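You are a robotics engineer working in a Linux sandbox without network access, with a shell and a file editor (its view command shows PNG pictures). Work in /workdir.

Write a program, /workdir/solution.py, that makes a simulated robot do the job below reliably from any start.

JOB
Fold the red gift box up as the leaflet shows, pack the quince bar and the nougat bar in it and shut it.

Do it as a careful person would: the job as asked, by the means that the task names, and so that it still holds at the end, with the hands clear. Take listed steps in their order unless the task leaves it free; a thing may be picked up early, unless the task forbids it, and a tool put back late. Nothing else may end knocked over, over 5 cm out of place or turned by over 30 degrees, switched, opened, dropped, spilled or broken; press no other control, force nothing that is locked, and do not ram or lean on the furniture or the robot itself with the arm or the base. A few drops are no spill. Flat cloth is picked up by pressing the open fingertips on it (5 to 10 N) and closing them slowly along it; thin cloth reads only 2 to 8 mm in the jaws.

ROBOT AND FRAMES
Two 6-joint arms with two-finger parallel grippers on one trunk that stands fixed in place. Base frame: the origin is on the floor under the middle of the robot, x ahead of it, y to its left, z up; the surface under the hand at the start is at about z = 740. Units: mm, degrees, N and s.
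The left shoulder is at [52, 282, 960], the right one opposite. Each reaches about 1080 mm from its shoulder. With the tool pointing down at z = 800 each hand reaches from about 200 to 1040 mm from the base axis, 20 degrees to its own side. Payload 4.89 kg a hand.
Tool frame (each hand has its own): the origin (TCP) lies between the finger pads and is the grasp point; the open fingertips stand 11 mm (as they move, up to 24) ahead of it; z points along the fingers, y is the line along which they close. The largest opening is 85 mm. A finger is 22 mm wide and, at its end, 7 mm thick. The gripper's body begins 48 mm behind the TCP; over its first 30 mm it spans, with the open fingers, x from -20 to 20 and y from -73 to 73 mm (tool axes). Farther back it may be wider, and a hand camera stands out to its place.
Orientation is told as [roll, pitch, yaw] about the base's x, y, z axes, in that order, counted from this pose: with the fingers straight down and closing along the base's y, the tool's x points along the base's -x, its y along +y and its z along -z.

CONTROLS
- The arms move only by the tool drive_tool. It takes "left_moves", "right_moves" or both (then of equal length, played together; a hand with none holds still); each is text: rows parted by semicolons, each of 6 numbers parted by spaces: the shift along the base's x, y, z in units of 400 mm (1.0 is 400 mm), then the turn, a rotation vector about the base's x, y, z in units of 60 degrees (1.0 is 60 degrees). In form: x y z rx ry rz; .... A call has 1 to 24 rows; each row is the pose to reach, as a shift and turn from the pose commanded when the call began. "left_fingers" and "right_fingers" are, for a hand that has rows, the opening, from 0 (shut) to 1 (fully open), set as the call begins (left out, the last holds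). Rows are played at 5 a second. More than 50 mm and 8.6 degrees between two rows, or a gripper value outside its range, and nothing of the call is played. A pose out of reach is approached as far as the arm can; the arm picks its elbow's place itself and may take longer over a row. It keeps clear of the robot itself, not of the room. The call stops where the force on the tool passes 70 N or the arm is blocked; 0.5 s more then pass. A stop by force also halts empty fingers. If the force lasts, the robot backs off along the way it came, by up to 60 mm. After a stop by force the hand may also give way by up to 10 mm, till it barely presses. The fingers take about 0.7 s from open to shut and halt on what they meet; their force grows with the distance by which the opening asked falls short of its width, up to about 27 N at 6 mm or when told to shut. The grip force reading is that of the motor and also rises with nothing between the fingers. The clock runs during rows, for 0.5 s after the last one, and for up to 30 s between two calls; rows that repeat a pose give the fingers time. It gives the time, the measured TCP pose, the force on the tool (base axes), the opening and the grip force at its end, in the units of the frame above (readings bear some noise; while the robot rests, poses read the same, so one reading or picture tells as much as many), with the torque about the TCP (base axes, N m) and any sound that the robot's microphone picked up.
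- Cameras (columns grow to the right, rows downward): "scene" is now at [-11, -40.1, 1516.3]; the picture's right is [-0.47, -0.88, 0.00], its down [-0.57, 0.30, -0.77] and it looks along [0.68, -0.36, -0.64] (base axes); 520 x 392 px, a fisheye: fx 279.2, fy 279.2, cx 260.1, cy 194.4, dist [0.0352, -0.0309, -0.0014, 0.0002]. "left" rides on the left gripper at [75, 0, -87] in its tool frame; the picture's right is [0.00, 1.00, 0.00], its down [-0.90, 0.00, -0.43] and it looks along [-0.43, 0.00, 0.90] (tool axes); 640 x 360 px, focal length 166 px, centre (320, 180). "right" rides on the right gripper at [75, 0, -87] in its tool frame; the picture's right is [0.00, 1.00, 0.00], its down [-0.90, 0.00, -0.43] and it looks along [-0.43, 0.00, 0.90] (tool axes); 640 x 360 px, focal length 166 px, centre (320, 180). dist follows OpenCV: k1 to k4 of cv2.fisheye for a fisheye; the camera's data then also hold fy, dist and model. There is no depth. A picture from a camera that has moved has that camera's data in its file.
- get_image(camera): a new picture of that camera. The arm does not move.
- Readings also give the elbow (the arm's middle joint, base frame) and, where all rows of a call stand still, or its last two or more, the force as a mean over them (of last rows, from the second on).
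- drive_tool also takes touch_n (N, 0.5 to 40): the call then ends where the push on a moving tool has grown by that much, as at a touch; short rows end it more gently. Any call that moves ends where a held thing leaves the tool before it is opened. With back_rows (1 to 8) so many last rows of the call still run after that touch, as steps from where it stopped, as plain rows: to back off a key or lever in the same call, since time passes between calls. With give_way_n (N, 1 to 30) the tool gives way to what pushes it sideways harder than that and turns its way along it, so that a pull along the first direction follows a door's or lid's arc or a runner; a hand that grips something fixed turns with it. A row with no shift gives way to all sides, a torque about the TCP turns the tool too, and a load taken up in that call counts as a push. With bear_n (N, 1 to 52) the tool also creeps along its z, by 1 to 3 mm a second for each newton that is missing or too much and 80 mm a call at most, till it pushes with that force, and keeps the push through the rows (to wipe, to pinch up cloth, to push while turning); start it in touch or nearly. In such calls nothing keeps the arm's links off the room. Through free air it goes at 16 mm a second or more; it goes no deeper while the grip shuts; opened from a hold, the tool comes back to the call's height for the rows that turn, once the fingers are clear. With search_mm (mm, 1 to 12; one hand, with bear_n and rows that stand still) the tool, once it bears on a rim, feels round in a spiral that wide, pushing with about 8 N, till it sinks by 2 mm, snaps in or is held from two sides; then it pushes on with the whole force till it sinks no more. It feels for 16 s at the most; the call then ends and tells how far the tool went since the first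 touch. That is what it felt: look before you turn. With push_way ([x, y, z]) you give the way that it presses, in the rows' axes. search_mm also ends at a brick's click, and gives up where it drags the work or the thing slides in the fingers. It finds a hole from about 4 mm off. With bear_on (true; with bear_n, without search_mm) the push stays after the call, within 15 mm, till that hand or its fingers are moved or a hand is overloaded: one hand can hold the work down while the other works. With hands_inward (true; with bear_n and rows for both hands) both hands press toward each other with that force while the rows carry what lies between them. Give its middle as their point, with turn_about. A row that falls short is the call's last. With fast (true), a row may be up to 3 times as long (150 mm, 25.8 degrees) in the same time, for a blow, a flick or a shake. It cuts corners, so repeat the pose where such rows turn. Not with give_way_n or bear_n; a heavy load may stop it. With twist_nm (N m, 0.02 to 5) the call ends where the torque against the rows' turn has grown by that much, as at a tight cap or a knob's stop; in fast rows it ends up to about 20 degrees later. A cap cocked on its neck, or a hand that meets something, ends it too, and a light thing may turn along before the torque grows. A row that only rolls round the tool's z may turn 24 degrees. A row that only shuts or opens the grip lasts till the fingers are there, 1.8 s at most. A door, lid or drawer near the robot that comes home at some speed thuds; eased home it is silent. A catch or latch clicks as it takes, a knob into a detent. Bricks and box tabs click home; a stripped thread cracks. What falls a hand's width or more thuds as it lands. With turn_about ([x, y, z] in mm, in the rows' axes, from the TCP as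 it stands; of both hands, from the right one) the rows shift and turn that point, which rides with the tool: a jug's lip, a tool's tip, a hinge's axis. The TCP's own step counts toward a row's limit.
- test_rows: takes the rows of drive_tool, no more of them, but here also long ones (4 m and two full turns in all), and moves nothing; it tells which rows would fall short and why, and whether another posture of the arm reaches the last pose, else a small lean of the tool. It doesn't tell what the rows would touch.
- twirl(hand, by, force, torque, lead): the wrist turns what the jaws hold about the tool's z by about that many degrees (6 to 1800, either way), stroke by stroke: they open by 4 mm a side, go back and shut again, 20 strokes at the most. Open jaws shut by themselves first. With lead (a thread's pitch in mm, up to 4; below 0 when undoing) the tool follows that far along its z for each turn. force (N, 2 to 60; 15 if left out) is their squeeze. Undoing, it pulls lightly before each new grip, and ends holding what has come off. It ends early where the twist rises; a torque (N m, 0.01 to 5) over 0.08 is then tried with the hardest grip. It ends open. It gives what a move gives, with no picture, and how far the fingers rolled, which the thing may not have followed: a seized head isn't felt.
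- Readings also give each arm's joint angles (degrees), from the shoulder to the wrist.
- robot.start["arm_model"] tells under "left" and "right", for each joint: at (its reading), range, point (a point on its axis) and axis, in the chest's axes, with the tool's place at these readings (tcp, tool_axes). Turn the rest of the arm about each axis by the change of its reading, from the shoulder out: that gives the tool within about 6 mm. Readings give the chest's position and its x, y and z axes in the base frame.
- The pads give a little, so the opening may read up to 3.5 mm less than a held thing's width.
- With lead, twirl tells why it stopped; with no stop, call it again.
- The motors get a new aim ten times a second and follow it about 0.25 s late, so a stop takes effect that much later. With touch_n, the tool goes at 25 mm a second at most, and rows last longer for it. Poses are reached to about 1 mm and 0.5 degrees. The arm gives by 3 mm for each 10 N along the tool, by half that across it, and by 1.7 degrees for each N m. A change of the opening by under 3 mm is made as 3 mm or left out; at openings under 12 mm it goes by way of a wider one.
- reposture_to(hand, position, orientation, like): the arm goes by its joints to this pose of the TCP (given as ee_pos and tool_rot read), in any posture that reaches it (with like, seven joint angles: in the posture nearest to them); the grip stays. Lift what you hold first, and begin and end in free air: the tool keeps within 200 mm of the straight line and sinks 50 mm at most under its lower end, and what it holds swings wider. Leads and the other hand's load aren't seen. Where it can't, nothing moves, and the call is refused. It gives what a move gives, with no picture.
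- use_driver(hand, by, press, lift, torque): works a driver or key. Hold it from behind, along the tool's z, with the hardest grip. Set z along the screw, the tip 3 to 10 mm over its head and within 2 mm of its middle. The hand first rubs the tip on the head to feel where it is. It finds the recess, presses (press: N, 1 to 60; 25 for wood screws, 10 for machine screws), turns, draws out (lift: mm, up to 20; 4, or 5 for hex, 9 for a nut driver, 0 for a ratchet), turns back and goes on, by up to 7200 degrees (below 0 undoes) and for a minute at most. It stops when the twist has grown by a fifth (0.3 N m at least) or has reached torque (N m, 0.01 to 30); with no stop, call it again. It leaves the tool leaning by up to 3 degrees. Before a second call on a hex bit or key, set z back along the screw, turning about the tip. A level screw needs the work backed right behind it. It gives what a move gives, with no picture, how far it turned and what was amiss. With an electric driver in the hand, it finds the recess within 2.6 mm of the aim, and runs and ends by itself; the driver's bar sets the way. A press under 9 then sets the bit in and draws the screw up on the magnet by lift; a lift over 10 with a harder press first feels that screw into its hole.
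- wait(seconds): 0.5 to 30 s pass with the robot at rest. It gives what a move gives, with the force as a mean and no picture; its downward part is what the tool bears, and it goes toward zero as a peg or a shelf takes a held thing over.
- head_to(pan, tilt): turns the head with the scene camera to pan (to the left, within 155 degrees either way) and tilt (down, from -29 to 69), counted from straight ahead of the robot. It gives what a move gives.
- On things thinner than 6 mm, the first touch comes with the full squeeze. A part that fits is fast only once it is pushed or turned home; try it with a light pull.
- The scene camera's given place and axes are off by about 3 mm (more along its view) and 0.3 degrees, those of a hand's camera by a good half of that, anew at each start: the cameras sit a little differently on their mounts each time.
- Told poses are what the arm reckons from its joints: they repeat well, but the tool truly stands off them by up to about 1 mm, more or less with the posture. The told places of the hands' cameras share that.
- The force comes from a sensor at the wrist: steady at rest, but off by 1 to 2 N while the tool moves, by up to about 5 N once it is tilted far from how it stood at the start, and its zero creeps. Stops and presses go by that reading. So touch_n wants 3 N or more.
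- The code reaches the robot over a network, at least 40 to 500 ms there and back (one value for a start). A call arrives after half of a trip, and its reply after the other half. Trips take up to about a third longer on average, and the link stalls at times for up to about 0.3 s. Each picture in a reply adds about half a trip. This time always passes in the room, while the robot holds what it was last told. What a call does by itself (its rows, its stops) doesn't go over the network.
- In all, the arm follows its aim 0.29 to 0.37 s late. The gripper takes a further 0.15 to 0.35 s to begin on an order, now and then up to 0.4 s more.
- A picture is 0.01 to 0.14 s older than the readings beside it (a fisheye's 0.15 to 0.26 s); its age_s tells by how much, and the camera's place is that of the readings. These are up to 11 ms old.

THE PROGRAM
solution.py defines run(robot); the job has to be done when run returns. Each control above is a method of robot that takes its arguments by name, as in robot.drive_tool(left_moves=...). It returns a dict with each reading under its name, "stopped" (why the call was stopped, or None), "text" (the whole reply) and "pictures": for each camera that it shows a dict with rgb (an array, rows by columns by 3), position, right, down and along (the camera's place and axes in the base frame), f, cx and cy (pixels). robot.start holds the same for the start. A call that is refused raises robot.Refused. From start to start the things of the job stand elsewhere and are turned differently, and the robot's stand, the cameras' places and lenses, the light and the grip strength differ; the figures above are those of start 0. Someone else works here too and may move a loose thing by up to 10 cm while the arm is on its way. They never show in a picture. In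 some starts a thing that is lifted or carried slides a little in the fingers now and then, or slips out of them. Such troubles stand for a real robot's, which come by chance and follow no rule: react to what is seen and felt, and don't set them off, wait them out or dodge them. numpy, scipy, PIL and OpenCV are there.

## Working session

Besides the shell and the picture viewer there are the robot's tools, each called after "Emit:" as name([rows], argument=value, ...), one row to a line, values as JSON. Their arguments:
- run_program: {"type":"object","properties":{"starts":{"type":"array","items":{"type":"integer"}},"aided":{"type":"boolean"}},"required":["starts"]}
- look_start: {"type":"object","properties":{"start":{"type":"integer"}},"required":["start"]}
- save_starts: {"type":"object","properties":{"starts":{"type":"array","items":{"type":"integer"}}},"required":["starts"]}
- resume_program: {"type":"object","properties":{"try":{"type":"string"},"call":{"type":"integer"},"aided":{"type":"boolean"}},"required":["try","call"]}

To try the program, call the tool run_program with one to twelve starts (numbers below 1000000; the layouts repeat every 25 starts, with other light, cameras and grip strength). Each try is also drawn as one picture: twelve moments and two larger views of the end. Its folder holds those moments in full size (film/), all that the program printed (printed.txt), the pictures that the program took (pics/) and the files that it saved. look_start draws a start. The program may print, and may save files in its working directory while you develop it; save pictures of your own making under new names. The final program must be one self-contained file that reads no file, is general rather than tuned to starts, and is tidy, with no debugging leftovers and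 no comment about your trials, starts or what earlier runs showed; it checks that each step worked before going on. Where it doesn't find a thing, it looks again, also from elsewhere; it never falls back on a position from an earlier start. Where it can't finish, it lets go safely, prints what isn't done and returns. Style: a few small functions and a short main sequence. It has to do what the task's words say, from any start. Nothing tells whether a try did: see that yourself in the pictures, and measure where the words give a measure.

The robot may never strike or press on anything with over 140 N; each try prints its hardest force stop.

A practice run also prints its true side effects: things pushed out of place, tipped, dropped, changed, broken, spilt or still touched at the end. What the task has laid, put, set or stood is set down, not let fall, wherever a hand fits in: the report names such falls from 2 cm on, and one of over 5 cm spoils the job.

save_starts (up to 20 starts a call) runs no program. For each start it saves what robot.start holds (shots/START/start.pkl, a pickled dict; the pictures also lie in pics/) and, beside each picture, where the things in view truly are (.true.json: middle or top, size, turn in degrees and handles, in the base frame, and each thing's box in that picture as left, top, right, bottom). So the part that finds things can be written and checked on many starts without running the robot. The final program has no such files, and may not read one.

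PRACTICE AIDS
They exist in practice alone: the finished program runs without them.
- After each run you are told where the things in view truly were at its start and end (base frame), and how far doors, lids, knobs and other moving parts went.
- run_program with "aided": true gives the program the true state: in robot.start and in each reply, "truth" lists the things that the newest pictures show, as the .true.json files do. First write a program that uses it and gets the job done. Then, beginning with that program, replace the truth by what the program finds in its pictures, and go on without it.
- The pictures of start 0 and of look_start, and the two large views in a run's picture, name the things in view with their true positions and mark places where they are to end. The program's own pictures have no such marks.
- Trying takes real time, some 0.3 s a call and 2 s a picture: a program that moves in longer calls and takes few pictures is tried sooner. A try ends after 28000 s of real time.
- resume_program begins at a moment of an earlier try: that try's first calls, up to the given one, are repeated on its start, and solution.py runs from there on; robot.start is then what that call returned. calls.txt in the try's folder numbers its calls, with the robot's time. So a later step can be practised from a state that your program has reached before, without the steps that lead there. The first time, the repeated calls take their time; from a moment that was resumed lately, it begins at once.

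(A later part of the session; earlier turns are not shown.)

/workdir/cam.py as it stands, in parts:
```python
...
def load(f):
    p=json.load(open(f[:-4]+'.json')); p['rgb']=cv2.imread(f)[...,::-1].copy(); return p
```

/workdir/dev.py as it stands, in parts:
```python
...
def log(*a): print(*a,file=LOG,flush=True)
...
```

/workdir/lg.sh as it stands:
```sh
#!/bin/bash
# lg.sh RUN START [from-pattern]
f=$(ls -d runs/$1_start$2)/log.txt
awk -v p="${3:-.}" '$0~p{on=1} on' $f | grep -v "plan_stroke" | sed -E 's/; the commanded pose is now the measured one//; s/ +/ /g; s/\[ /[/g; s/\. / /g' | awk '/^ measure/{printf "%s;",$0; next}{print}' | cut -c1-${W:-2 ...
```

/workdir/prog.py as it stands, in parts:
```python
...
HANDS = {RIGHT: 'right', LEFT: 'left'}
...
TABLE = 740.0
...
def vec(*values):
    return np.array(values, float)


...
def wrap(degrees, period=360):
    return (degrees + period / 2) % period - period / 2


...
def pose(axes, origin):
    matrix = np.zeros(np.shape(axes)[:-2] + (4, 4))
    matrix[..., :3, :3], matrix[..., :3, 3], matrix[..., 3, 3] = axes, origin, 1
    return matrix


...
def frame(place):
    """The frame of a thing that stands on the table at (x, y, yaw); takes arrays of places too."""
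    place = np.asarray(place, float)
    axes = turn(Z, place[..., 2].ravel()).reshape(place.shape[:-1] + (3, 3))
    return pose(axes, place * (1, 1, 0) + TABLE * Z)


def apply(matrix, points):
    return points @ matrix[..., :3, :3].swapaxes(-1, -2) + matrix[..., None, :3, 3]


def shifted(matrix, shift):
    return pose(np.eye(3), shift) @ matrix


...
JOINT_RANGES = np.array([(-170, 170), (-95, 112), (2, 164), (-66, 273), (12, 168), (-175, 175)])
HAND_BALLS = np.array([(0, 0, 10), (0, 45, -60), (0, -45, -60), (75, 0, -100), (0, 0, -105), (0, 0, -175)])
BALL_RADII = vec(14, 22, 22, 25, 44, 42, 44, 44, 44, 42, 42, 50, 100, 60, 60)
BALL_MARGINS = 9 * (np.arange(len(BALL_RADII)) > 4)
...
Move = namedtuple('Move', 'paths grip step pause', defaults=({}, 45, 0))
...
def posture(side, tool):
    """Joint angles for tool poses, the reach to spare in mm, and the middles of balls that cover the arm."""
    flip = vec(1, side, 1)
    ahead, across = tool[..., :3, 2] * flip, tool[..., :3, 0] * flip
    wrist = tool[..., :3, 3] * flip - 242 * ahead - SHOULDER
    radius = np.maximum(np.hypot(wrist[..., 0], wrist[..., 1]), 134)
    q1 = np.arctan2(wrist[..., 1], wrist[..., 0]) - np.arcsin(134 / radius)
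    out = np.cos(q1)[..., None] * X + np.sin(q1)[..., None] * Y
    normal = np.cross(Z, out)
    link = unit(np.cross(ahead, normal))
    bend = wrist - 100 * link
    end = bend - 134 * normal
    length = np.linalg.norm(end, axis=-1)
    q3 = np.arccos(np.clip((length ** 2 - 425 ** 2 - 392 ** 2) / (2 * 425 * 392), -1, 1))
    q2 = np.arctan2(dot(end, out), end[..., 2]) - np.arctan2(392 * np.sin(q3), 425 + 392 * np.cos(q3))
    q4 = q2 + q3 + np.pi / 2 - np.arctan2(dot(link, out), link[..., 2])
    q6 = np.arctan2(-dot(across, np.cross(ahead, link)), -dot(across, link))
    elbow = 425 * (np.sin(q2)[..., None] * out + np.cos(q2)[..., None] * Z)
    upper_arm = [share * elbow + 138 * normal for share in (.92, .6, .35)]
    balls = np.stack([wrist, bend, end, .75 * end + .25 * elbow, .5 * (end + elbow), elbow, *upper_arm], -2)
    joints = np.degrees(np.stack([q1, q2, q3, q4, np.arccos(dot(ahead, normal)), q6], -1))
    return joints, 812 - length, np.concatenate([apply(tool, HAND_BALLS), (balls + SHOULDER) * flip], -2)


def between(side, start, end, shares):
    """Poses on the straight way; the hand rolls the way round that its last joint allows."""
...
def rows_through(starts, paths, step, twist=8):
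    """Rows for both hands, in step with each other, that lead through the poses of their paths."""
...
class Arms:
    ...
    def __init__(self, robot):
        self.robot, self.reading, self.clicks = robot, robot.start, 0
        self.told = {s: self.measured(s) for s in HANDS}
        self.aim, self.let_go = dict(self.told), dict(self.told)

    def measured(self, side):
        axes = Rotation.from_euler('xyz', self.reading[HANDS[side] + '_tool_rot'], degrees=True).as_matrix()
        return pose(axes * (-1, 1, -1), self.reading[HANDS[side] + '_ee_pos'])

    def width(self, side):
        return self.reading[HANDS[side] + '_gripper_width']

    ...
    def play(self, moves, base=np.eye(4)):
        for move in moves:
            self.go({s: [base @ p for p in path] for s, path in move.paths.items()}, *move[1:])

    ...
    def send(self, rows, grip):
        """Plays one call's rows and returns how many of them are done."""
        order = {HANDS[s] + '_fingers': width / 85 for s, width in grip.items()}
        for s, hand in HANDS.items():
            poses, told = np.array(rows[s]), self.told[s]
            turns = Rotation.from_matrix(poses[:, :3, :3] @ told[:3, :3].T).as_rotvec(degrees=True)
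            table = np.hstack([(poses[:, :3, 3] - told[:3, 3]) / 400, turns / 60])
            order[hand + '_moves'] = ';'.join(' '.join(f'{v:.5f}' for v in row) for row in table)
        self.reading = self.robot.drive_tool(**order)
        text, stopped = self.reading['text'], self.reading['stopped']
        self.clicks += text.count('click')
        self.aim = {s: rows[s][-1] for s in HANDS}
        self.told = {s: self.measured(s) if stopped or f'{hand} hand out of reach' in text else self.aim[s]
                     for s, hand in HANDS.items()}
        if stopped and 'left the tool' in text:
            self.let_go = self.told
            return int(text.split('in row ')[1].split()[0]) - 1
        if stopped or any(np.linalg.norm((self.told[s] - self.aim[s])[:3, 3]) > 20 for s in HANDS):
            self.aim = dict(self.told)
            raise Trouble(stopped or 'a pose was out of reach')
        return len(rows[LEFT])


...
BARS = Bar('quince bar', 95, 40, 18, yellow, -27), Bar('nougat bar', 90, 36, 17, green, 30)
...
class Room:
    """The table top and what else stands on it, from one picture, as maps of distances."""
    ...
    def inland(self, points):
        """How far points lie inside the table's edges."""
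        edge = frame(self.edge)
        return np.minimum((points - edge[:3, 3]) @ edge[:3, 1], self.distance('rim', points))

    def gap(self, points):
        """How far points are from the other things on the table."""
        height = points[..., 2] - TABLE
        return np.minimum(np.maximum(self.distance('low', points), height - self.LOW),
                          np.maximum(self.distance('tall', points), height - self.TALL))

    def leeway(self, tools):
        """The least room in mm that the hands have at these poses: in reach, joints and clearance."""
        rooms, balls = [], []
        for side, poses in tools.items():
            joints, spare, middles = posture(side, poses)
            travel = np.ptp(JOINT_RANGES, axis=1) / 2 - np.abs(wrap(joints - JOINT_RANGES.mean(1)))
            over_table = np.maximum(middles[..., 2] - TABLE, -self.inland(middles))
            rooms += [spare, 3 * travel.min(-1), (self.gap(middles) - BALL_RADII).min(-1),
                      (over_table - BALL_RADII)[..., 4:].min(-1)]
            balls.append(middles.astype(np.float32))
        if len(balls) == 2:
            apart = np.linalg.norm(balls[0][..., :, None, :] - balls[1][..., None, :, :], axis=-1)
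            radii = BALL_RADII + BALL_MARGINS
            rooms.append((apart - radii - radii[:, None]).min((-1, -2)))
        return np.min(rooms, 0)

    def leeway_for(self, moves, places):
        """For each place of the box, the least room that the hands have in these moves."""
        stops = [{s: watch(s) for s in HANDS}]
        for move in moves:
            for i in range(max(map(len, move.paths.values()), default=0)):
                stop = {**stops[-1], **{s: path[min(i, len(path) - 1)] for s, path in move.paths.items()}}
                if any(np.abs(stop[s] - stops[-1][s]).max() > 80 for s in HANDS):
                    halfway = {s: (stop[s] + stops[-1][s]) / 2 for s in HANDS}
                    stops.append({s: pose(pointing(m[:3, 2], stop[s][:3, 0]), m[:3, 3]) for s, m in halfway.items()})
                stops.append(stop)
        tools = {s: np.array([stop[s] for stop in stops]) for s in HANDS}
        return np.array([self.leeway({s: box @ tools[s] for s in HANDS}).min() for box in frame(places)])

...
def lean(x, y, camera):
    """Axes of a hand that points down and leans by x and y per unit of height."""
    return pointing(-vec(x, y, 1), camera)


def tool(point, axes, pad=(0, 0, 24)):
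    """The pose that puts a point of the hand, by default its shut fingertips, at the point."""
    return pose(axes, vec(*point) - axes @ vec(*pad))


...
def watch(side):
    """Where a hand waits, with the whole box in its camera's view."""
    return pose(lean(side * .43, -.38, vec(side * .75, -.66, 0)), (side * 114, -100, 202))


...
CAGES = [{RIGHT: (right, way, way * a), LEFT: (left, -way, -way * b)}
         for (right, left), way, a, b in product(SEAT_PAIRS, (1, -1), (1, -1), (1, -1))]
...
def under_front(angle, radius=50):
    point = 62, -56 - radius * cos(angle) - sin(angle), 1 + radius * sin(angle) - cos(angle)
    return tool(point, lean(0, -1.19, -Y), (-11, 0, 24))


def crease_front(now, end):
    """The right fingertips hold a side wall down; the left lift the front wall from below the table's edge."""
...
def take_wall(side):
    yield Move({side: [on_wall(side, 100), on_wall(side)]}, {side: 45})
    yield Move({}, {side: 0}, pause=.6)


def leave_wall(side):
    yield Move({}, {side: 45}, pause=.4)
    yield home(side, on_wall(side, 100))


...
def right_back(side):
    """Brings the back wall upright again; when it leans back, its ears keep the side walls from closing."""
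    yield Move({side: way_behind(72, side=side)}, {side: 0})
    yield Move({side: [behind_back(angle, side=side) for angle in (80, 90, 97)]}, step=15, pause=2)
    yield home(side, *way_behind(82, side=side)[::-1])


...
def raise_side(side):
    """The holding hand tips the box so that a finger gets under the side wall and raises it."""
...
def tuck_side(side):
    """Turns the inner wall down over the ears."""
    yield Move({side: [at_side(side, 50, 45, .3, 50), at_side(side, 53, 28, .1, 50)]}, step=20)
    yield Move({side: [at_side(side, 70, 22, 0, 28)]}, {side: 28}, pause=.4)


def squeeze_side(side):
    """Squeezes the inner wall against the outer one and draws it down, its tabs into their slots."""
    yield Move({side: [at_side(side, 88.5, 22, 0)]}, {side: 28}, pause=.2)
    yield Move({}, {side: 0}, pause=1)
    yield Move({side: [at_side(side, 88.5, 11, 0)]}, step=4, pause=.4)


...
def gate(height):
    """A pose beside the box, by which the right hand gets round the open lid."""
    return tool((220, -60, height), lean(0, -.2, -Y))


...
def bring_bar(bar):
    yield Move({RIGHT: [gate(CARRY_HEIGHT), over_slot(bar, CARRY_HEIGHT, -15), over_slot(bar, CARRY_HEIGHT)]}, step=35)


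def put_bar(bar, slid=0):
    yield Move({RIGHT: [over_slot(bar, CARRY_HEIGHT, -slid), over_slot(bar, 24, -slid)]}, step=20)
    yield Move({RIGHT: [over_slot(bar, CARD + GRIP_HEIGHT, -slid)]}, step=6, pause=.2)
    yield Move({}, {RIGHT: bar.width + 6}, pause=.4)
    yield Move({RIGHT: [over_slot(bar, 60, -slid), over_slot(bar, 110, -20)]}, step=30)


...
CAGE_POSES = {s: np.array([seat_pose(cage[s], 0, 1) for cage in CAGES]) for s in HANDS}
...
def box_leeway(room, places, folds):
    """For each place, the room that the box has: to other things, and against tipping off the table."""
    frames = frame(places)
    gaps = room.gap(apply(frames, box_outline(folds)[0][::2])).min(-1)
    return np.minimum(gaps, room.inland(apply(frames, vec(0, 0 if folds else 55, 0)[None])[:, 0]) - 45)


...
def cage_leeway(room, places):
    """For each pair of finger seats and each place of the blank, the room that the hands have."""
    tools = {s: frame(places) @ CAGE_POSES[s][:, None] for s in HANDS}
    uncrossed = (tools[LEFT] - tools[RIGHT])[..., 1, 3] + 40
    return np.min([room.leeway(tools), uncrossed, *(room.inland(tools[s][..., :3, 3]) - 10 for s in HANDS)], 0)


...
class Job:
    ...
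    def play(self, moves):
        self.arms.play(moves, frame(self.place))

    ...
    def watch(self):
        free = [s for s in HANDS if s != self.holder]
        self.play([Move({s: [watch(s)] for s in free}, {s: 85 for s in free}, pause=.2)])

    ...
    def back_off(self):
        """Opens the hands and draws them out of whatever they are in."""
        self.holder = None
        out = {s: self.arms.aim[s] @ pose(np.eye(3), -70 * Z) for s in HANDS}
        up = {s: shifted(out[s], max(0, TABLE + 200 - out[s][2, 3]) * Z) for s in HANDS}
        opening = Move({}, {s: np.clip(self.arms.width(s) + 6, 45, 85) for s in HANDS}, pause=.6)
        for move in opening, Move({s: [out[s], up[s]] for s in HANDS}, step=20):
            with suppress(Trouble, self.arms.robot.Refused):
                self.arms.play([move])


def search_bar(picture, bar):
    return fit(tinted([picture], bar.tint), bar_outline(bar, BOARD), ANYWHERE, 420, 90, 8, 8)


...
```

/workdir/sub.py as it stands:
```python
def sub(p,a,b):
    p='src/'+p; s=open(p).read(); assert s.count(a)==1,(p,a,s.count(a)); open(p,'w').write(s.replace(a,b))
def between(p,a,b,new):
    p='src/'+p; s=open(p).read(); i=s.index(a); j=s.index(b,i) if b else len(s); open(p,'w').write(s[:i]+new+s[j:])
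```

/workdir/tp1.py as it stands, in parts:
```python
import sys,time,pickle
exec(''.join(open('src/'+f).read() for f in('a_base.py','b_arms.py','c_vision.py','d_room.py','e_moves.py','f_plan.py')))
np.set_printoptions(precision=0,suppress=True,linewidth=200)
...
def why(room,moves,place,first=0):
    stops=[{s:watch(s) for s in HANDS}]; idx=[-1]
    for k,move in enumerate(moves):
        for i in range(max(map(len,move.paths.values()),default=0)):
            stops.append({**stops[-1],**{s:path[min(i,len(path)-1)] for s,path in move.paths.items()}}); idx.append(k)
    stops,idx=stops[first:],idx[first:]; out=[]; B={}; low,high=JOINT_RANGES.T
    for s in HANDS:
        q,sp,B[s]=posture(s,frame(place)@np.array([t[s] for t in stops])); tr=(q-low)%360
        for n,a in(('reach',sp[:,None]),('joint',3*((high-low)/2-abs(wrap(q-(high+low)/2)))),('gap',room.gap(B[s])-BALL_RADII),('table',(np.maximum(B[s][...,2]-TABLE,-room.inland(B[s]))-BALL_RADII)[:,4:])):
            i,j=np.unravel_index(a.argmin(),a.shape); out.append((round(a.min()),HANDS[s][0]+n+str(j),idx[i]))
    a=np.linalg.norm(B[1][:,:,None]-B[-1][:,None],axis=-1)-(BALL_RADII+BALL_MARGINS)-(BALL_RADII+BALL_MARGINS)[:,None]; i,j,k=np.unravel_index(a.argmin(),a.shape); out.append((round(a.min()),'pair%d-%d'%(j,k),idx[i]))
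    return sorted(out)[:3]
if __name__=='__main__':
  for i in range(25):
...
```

View /workdir/runs/041_start61/film.png

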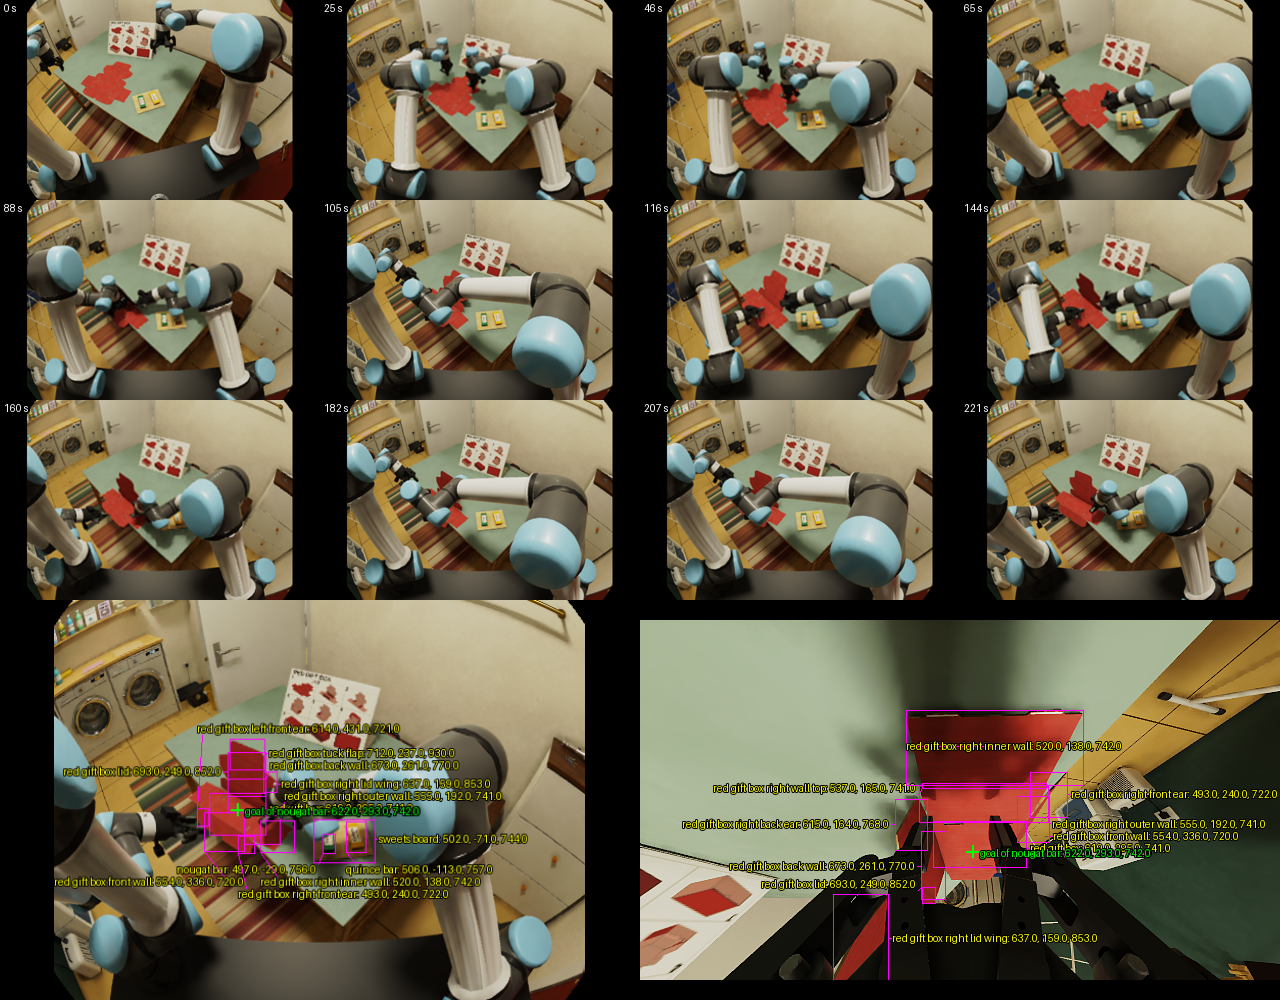

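```bash
cd /workdir && cat > q11.py <<'E'
from prog import *
np.set_printoptions(precision=0,suppress=True,linewidth=200)
def show(pl,ks=None):
  B=frame(pl); cur={s:B@watch(s) for s in HANDS}; out=[]
  for n,m in enumerate(crease_front(0,143)):
    rows=rows_through(cur,{s:[B@p for p in q] for s,q in m.paths.items()},m.step); cur={s:rows[s][-1] for s in HANDS}
    q,sp,b=posture(-1,np.array(rows[-1]))
    for k in range(len(q)): out.append((n,k+1,q[k],np.linalg.norm(b[k,6:9,:2]-(60,420),axis=-1),b[k,6:9,2],b[k,8]))
  if ks: [print(pl,*o) for o in out if o[0]==2 and o[1] in ks]
  else: print(pl,*max(out,key=lambda o:o[2][2]))
show((617,258,-134),(5,6,7,8,9,10)); show((619,296,-122),(5,6))
import glob,re
for f in sorted(glob.glob('runs/0[34]1_start*/log.txt')):
    t=open(f).read()
    if '#4' in t:
        m=re.findall(r'at \[(.*?)\]',t[:t.index('#3')])[-1]; show(tuple(map(float,m.split())))
E
python3 q11.py
```

```text
(617, 258, -134) 2 5 [-34.   4. 145. 150.  46. -92.] [356. 266. 230.] [1047. 1047. 1047.] [ 251.  548. 1047.]
(617, 258, -134) 2 6 [-36.   5. 154. 163.  43. -86.] [310. 224. 179.] [1025. 1017. 1017.] [ 205.  526. 1017.]
(617, 258, -134) 2 7 [-39.  11. 162. 182.  41. -79.] [264. 186. 129.] [1003.  988.  988.] [161. 500. 988.]
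(617, 258, -134) 2 8 [-38.  27. 162. 199.  41. -78.] [265. 187. 130.] [967. 951. 951.] [163. 500. 951.]
(617, 258, -134) 2 9 [-38.  42. 161. 213.  41. -77.] [267. 188. 132.] [932. 915. 915.] [165. 500. 915.]
(617, 258, -134) 2 10 [-38.  56. 158. 224.  41. -77.] [266. 188. 131.] [890. 873. 873.] [164. 500. 873.]
(619, 296, -122) 2 5 [-37.   2. 152. 163.  46. -80.] [313. 227. 184.] [1047. 1032. 1032.] [ 207.  530. 1032.]
(619, 296, -122) 2 6 [-38.   7. 160. 183.  45. -71.] [269. 192. 137.] [1025.  999.  999.] [168. 504. 999.]
(682.0, 182.0, -136.0) 2 7 [-19.  24. 149. 201.  46. -54.] [335. 256. 218.] [1003.  957.  957.] [266. 490. 957.]
(658.0, 232.0, -132.0) 2 7 [-27.  22. 156. 201.  44. -59.] [296. 218. 171.] [1003.  964.  964.] [213. 498. 964.]
(679.0, 171.0, -135.0) 2 7 [-16.  25. 150. 205.  48. -49.] [330. 253. 215.] [1003.  953.  953.] [266. 480. 953.]
(653.0, 137.0, -91.0) 2 4 [ 14.  17. 141. 199.  86.  -7.] [372. 303. 272.] [1069. 1003. 1003.] [ 324.  354. 1003.]
(679.0, 114.0, -133.0) 2 7 [ -4.  29. 147. 215.  56. -35.] [339. 269. 234.] [1003.  940.  940.] [293. 436. 940.]
(710.0, 177.0, -126.0) 2 7 [ -8.  30. 146. 217.  58. -32.] [341. 272. 237.] [1003.  938.  938.] [295. 455. 938.]
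(679.0, 245.0, -133.0) 2 7 [-28.  21. 152. 195.  44. -62.] [321. 239. 198.] [1003.  967.  967.] [235. 513. 967.]
(648.0, 216.0, -135.0) 2 7 [-27.  20. 156. 197.  43. -63.] [296. 216. 170.] [1003.  968.  968.] [211. 497. 968.]
(676.0, 178.0, -134.0) 2 7 [-17.  25. 151. 206.  48. -49.] [323. 247. 208.] [1003.  953.  953.] [259. 480. 953.]
(629.0, 143.0, -89.0) 2 3 [  8.   9. 144. 190.  80. -16.] [352. 280. 246.] [1091. 1030. 1030.] [ 303.  385. 1030.]
(682.0, 242.0, -134.0) 2 7 [-28.  21. 151. 193.  43. -63.] [327. 245. 205.] [1003.  968.  968.] [241. 516. 968.]
(641.0, 220.0, -135.0) 2 7 [-28.  19. 158. 195.  43. -65.] [289. 210. 161.] [1003.  971.  971.] [202. 497. 971.]
(716.0, 239.0, -128.0) 2 7 [-21.  27. 148. 206.  49. -47.] [341. 265. 229.] [1003.  950.  950.] [274. 501. 950.]
(646.0, 214.0, -135.0) 2 7 [-27.  20. 157. 197.  43. -63.] [294. 215. 168.] [1003.  968.  968.] [210. 496. 968.]
```

```bash
cd /workdir && sed -n 204,222p runs/041_start58/calls.txt | tr '\n' ';'; echo; W=170 ./lg.sh 041 58 '#7' | sed -n 8,16p; for s in 51 53 55 68 69; do grep -B3 "leant" runs/041_start$s/log.txt | grep "#\|leant\|at \[" | cut -c1-80 | head -3; done; grep -h "#\|plan_bench" runs/041_start51/log.txt | cut -c1-70 | tr '\n' ';'; ls runs/041_start58/film | tr '\n' ' '; ls runs/041_start58
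```

```text
204 416.4 s drive_tool;205 416.5 s get_image;206 416.6 s get_image;207 416.9 s get_image;208 419.4 s drive_tool;209 420.6 s drive_tool;210 424.1 s drive_tool;211 425.3 s drive_tool;212 427.4 s drive_tool;213 428.9 s drive_tool;214 430.1 s drive_tool;215 431.2 s drive_tool;216 433.7 s drive_tool;217 435.4 s drive_tool;218 436.6 s drive_tool;219 438.6 s drive_tool;220 441.1 s drive_tool;221 443.6 s drive_tool;222 443.7 s get_image;
#7 lock the right side wall call 220
 t443 at [745 228 -125.] moved 5 q0.45 err [-2.4 3 1 ] bw=88 fw=90 liw=91 low=90 lwt=89 rfe=90 riw=99 row=90 rwt=80
 plan_bench [744.9 203.2 -135 ] 7
 t460 at [747 203 -134.] moved 4 q0.42 err [-2.9 2.1 1.3] bw=88 fw=90 liw=91 low=90 lwt=89 riw=98 row=90 rwt=81
 measure ('back', 88); t468 held q0.29 err [-0.8 0 0.3] 
 measure (('outer', 1), 90) (('inner', 1), 180); t468 held q0.29 err [-0.8 0 0.3] 
 >> 486.7 heard: click, click
#8 place the box for packing call 250
 plan_bench [721.6 177.6 -103.7] 27
  t480 at [ 715.  119. -136.] moved 3 q0.45 err [-2.3  2.7  0.4] bw=91 fw=90 liw
   >> 502.4 the right forearm leant on something, up to 7 N
   >> 503.9 the right forearm leant on something, up to 38 N
  t512 at [ 699.  181. -117.] moved 1 q0.39 err [-0.4  3.9 -0.3] bw=90 fw=89 liw
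   >> 534.4 the right forearm leant on something, up to 7 N
#0 find the things call 0;#1 raise the back wall call 3;#2 crease the back wall call 71;#3 crease the front wall call 91;#4 fold the right ears in call 106;   plan_bench [ 675.5  163.9 -135.6] 29;#5 fold the left ears in call 134;   plan_bench [ 677.9  162.1 -116. ] 31;#6 lock the left side wall call 164;   plan_bench [679.5 135.9 -86.3] 26;#7 lock the right side wall call 210;   plan_bench [ 679.3  185.8 -116.5] 29;#8 place the box for packing call 247;   plan_bench [ 680.1  185.8 -116.7] 36;#9 pack the quince bar call 249;#10 pack the nougat bar call 269;#11 fold the tuck flap call 289;   plan_bench [ 657.3  159.7 -106.1] 48;#12 fold the left wing call 313;   plan_bench [ 658.5  160.1 -105.7] 85;#13 fold the right wing call 319;   plan_bench [ 659.7  159.7 -105.3] 66;#14 place the box for shutting call 333;   plan_bench [659.7 159.7 -75.3] 43;#15 shut the lid call 344;00_0s.png 01_60s.png 02_108s.png 03_152s.png 04_213s.png 05_295s.png 06_408s.png 07_469s.png 08_542s.png 09_587s.png 10_681s.png 11_737s.png calls.txt
film
film.png
log.txt
looks.pkl
pics
printed.txt
solution.py
state_0.pkl
state_1.pkl
state_10.pkl
state_11.pkl
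state_12.pkl
state_13.pkl
state_14.pkl
state_15.pkl
state_2.pkl
state_3.pkl
state_4.pkl
state_5.pkl
state_6.pkl
state_7.pkl
state_8.pkl
state_9.pkl
```

```bash
cd /workdir && python3 - <<'E'
from sub import *
between('b_arms.py',"        text, stopped = self.reading","        if stopped and 'left the tool'",'''        text, stopped = self.reading['text'], self.reading['stopped']
        if 'would meet' in text and not stopped:
            stopped = 'an arm was in its own way'
        self.clicks += text.count('click')
        self.aim = {s: rows[s][-1] for s in HANDS}
        self.told = {s: self.measured(s) if stopped or f'{hand} hand out of reach' in text else self.aim[s]
                     for s, hand in HANDS.items()}
''')
sub('b_arms.py','''        self.told = {s: self.measured(s) for s in HANDS}
        self.aim, self.let_go = dict(self.told), dict(self.told)

''','''        self.told = self.aim = self.let_go = None
        self.take_bearings()

    def take_bearings(self):
        """Counts further moves from where the hands are."""
        self.told = self.aim = self.let_go = {s: self.measured(s) for s in HANDS}

''')
sub('b_arms.py',"""    balls = np.stack([wrist, bend, end, .75 * end + .25 * elbow, .5 * (end + elbow), elbow, *upper_arm], -2)
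""","""    forearm = [end + share * (elbow - end) for share in (0, .15, .3, .5, 1)]
    balls = np.stack([wrist, bend, *forearm, *upper_arm], -2)
""")
sub('b_arms.py',"vec(14, 22, 22, 25, 44, 42, 44, 44, 44, 42, 42, 50, 100, 60, 60)","vec(14, 22, 22, 25, 44, 42, 44, 44, 44, 42, 42, 42, 50, 100, 60, 60)")
sub('b_arms.py',"    return joints, 812 - length, np.concatenate(","    spare = np.minimum(812 - length, np.hypot(end[..., 0], end[..., 1]) - 145)\n    return joints, spare, np.concatenate(")
sub('e_moves.py',"return tool(point, lean(0, -1.19, -Y), (-11, 0, 24))","return tool(point, lean(-.4, -1.19, -Y), (-11, 0, 24))")
between('g_steps.py',"        out = {s: self.arms.aim[s] @","\n\ndef search_bar",'''        moves = [Move({}, {s: np.clip(self.arms.width(s) + 6, 45, 85) for s in HANDS}, pause=.6)]
        for side in HANDS:
            out = self.arms.aim[side] @ pose(np.eye(3), -70 * Z)
            moves.append(Move({side: [out, shifted(out, max(0, TABLE + 200 - out[2, 3]) * Z)]}, step=20, pause=.4))
        for move in moves:
            with suppress(Trouble, self.arms.robot.Refused):
                self.arms.play([move])
        self.arms.take_bearings()
''')
between('d_room.py','    def leeway(self, tools)','    def leeway_for','''    def leeway(self, tools, box=None):
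        """The least room in mm that the hands have at these poses: in reach, joints and clearance.

        Where a box's frame is given, the arms also have to clear its upright lid.
        """
        rooms, balls = [], []
        for side, poses in tools.items():
            joints, spare, middles = posture(side, poses)
            travel = np.ptp(JOINT_RANGES, axis=1) / 2 - np.abs(wrap(joints - JOINT_RANGES.mean(1)))
            over_table = np.maximum(middles[..., 2] - TABLE, -self.inland(middles))
            rooms += [spare, 3 * travel.min(-1), (self.gap(middles) - BALL_RADII).min(-1),
                      (over_table - BALL_RADII)[..., 4:].min(-1)]
            if box is not None:
                off_lid = np.maximum(np.abs(apply(np.linalg.inv(box), middles) - 56 * Y) - (110, 10, 224), 0)
                rooms.append((np.linalg.norm(off_lid, axis=-1) - BALL_RADII)[..., 6:].min(-1))
            balls.append(middles.astype(np.float32))
        if len(balls) == 2:
            apart = np.linalg.norm(balls[0][..., :, None, :] - balls[1][..., None, :, :], axis=-1)
            radii = BALL_RADII + BALL_MARGINS
            rooms.append((apart - radii - radii[:, None]).min((-1, -2)))
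        return np.min(rooms, 0)

''')
sub('d_room.py',"{s: box @ tools[s] for s in HANDS}).min()","{s: box @ tools[s] for s in HANDS}, box).min()")
s=open('tp1.py').read()
s=s.replace("""('table',(np""","""('lid',(np.linalg.norm(np.maximum(np.abs(apply(np.linalg.inv(frame(place)),B[s])-56*Y)-(110,10,224),0),axis=-1)-BALL_RADII)[:,6:]+(0 if np.any(place) else 999)),('table',(np""")
open('tp1.py','w').write(s)
E
./build.sh; cat > q12.py <<'E'
from prog import *
import pickle,tp1
np.set_printoptions(precision=0,suppress=True,linewidth=200)
def room(run,i):
    d=pickle.load(open(f'runs/{run}/state_{i}.pkl','rb')); r=Room.__new__(Room); r.__dict__.update(d['room']); return r
if __name__=='__main__':
  R=room('041_start64',8)
  for p in (680,166,-126),(715,119,-136),(699,181,-117),(680,186,-117),(722,178,-104):
    print(p,[tp1.why(R,[Move({1:[gate(130)]}),*bring_bar(b),*put_bar(b)],vec(*p))[0] for b in BARS])
  R=room('041_start58',6); print(tp1.why(R,[*take_wall(-1),*raise_side(1),*tuck_side(1),*squeeze_side(1)],vec(745,233,-126)),tp1.why(R,[*take_wall(-1),*right_back(1),*leave_wall(-1),*take_wall(1)],vec(745,233,-126)))
  R=room('041_start59',1)
  for p in (758,157,-29),(730,180,-45),(710,200,-60),(700,220,-80),(690,240,-100):
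    p=vec(*p); L=cage_leeway(R,p[None])[:,0]; k=np.argsort(-L)[:2]
    print(p,box_leeway(R,p[None],{}),[(L[i].round(),[v for v in CAGES[i].values()],tp1.why(R,[Move({s:[CAGE_POSES[s][i]] for s in HANDS})],p,1)[0][:2]) for i in k])
E
python3 q12.py; python3 tp1.py | cut -c1-170 | grep -v "(2[0-9],\|(1[0-9],"
```

```text
1258 prog.py
(680, 166, -126) [(-6, 'rlid2', 3), (22, 'rlid2', 3)]
(715, 119, -136) [(-4, 'rlid2', 3), (15, 'rlid2', 3)]
(699, 181, -117) [(-4, 'rlid2', 3), (36, 'rlid2', 3)]
(680, 186, -117) [(-5, 'rlid2', 3), (34, 'rlid2', 3)]
(722, 178, -104) [(23, 'rlid2', 3), (54, 'rgap0', 1)]
[(14, 'rgap2', 4), (35, 'rlid0', 11), (51, 'pair6-13', 0)] [(-21, 'rgap8', 2), (51, 'pair6-13', 0), (59, 'rjoint4', 2)]
[758. 157. -29.] [59.] [(np.float64(10.0), [('front', -1, -1), ('wing', 1, 1)], (3, 'llid1')), (np.float64(10.0), [('front', -1, -1), ('wing', 1, -1)], (3, 'llid1'))]
[730. 180. -45.] [77.] [(np.float64(22.0), [('front', 1, 1), ('lid', -1, -1)], (69, 'llid1')), (np.float64(22.0), [('front', 1, 1), ('lid', -1, 1)], (69, 'llid1'))]
[710. 200. -60.] [67.] [(np.float64(53.0), [('front', 1, 1), ('lid', -1, -1)], (52, 'llid1')), (np.float64(53.0), [('front', 1, 1), ('lid', -1, 1)], (52, 'llid1'))]
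[700. 220. -80.] [41.] [(np.float64(34.0), [('front', 1, -1), ('wing', -1, 1)], (12, 'llid1')), (np.float64(34.0), [('front', 1, -1), ('wing', -1, -1)], (12, 'llid1'))]
[ 690.  240. -100.] [13.] [(np.float64(33.0), [('wing', 1, 1), ('wing', -1, -1)], (1, 'llid1')), (np.float64(33.0), [('wing', 1, 1), ('wing', -1, 1)], (1, 'llid1'))]
4 [ 801.  239. -172.] st [ 685.  250. -134.] (-1, 'rgap2', 14) -> [ 724.  245. -148.] w+1f-1 24 -> [ 685.  250. -134.] w+1w+1 29 0.6
5 [775. 216. -46.] st [664. 129. -90.] (-6, 'rjoint2', 15) -> [656. 187. -74.] f+1w+1 13 -> [664. 129. -90.] w+1w+1 10 0.6
8 [692.  79. -53.] st [ 671.  232. -135.] (5, 'pair6-13', 26) -> [ 698.  217. -112.] f+1w+1 25 -> [ 671.  232. -135.] w+1w+1 58 0.6
9 [820. 145. -12.] st [ 683.  243. -135.] (1, 'pair6-13', 26) -> [751. 134. -31.] f+1l+1 4 -> [ 690.  248. -106.] f+1l+1 7 -> [ 683.  243. -135.] w+1w+1 48 0.9
11 [ 703.  223. -128.] st [ 621.  251. -135.] (3, 'rgap0', 14) -> [ 621.  251. -135.] w+1w+1 46 0.3
17 [ 747.  171. -156.] st [ 612.  255. -135.] (6, 'pair6-13', 26) -> [ 696.  201. -147.] w+1f+1 58 -> [ 612.  255. -135.] w+1w+1 57 0.6
```

```bash
cd /workdir && ls && wc -l src/*.py && cat build.sh
```

```text
arms.py
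build.sh
cam.py
chk.py
dev.py
e1.py
e2.py
e3.py
e4.py
e5.py
e6.py
e7.py
g1.py
geo.py
kin.py
lg.sh
lib0.py
lib1.py
lib1_027.py
m1.out
m1.py
m2.out
m2.py
mk.sh
mock.out
mock.py
mock2.py
mont.py
o1.py
o2.py
o3.py
o4.py
o5.py
ob1.py
ob2.py
pics
probe.pkl
probe_an.py
probe_an2.py
probe_gen.py
prog.py
q1.py
q10.py
q11.py
q12.py
q2.py
q3.py
q4.py
q5.py
q6.py
q7.py
q8.py
q9.py
runs
shots
solution.py
src
src_w5
start0
steps.py
steps_027.py
sub.py
tp1.py
tp2.py
tr.py
tv1.py
tv2.py
tv3.py
tv4.py
tv5.py
tv6.py
v
  165 src/a_base.py
  133 src/b_arms.py
   96 src/c_vision.py
   84 src/d_room.py
  333 src/e_moves.py
   85 src/f_plan.py
  362 src/g_steps.py
 1258 total
#!/bin/bash
# build.sh [extra dev code]; "final" gives the clean program
cd /workdir; cat src/[a-g]_*.py > prog.py
if [ "$1" = final ]; then cp prog.py solution.py; else cat prog.py dev.py > solution.py; echo "$1" >> solution.py; fi
python3 -m pyflakes prog.py 2>/dev/null; python3 -c "import ast;ast.parse(open('/workdir/solution.py').read())"; wc -l prog.py
```

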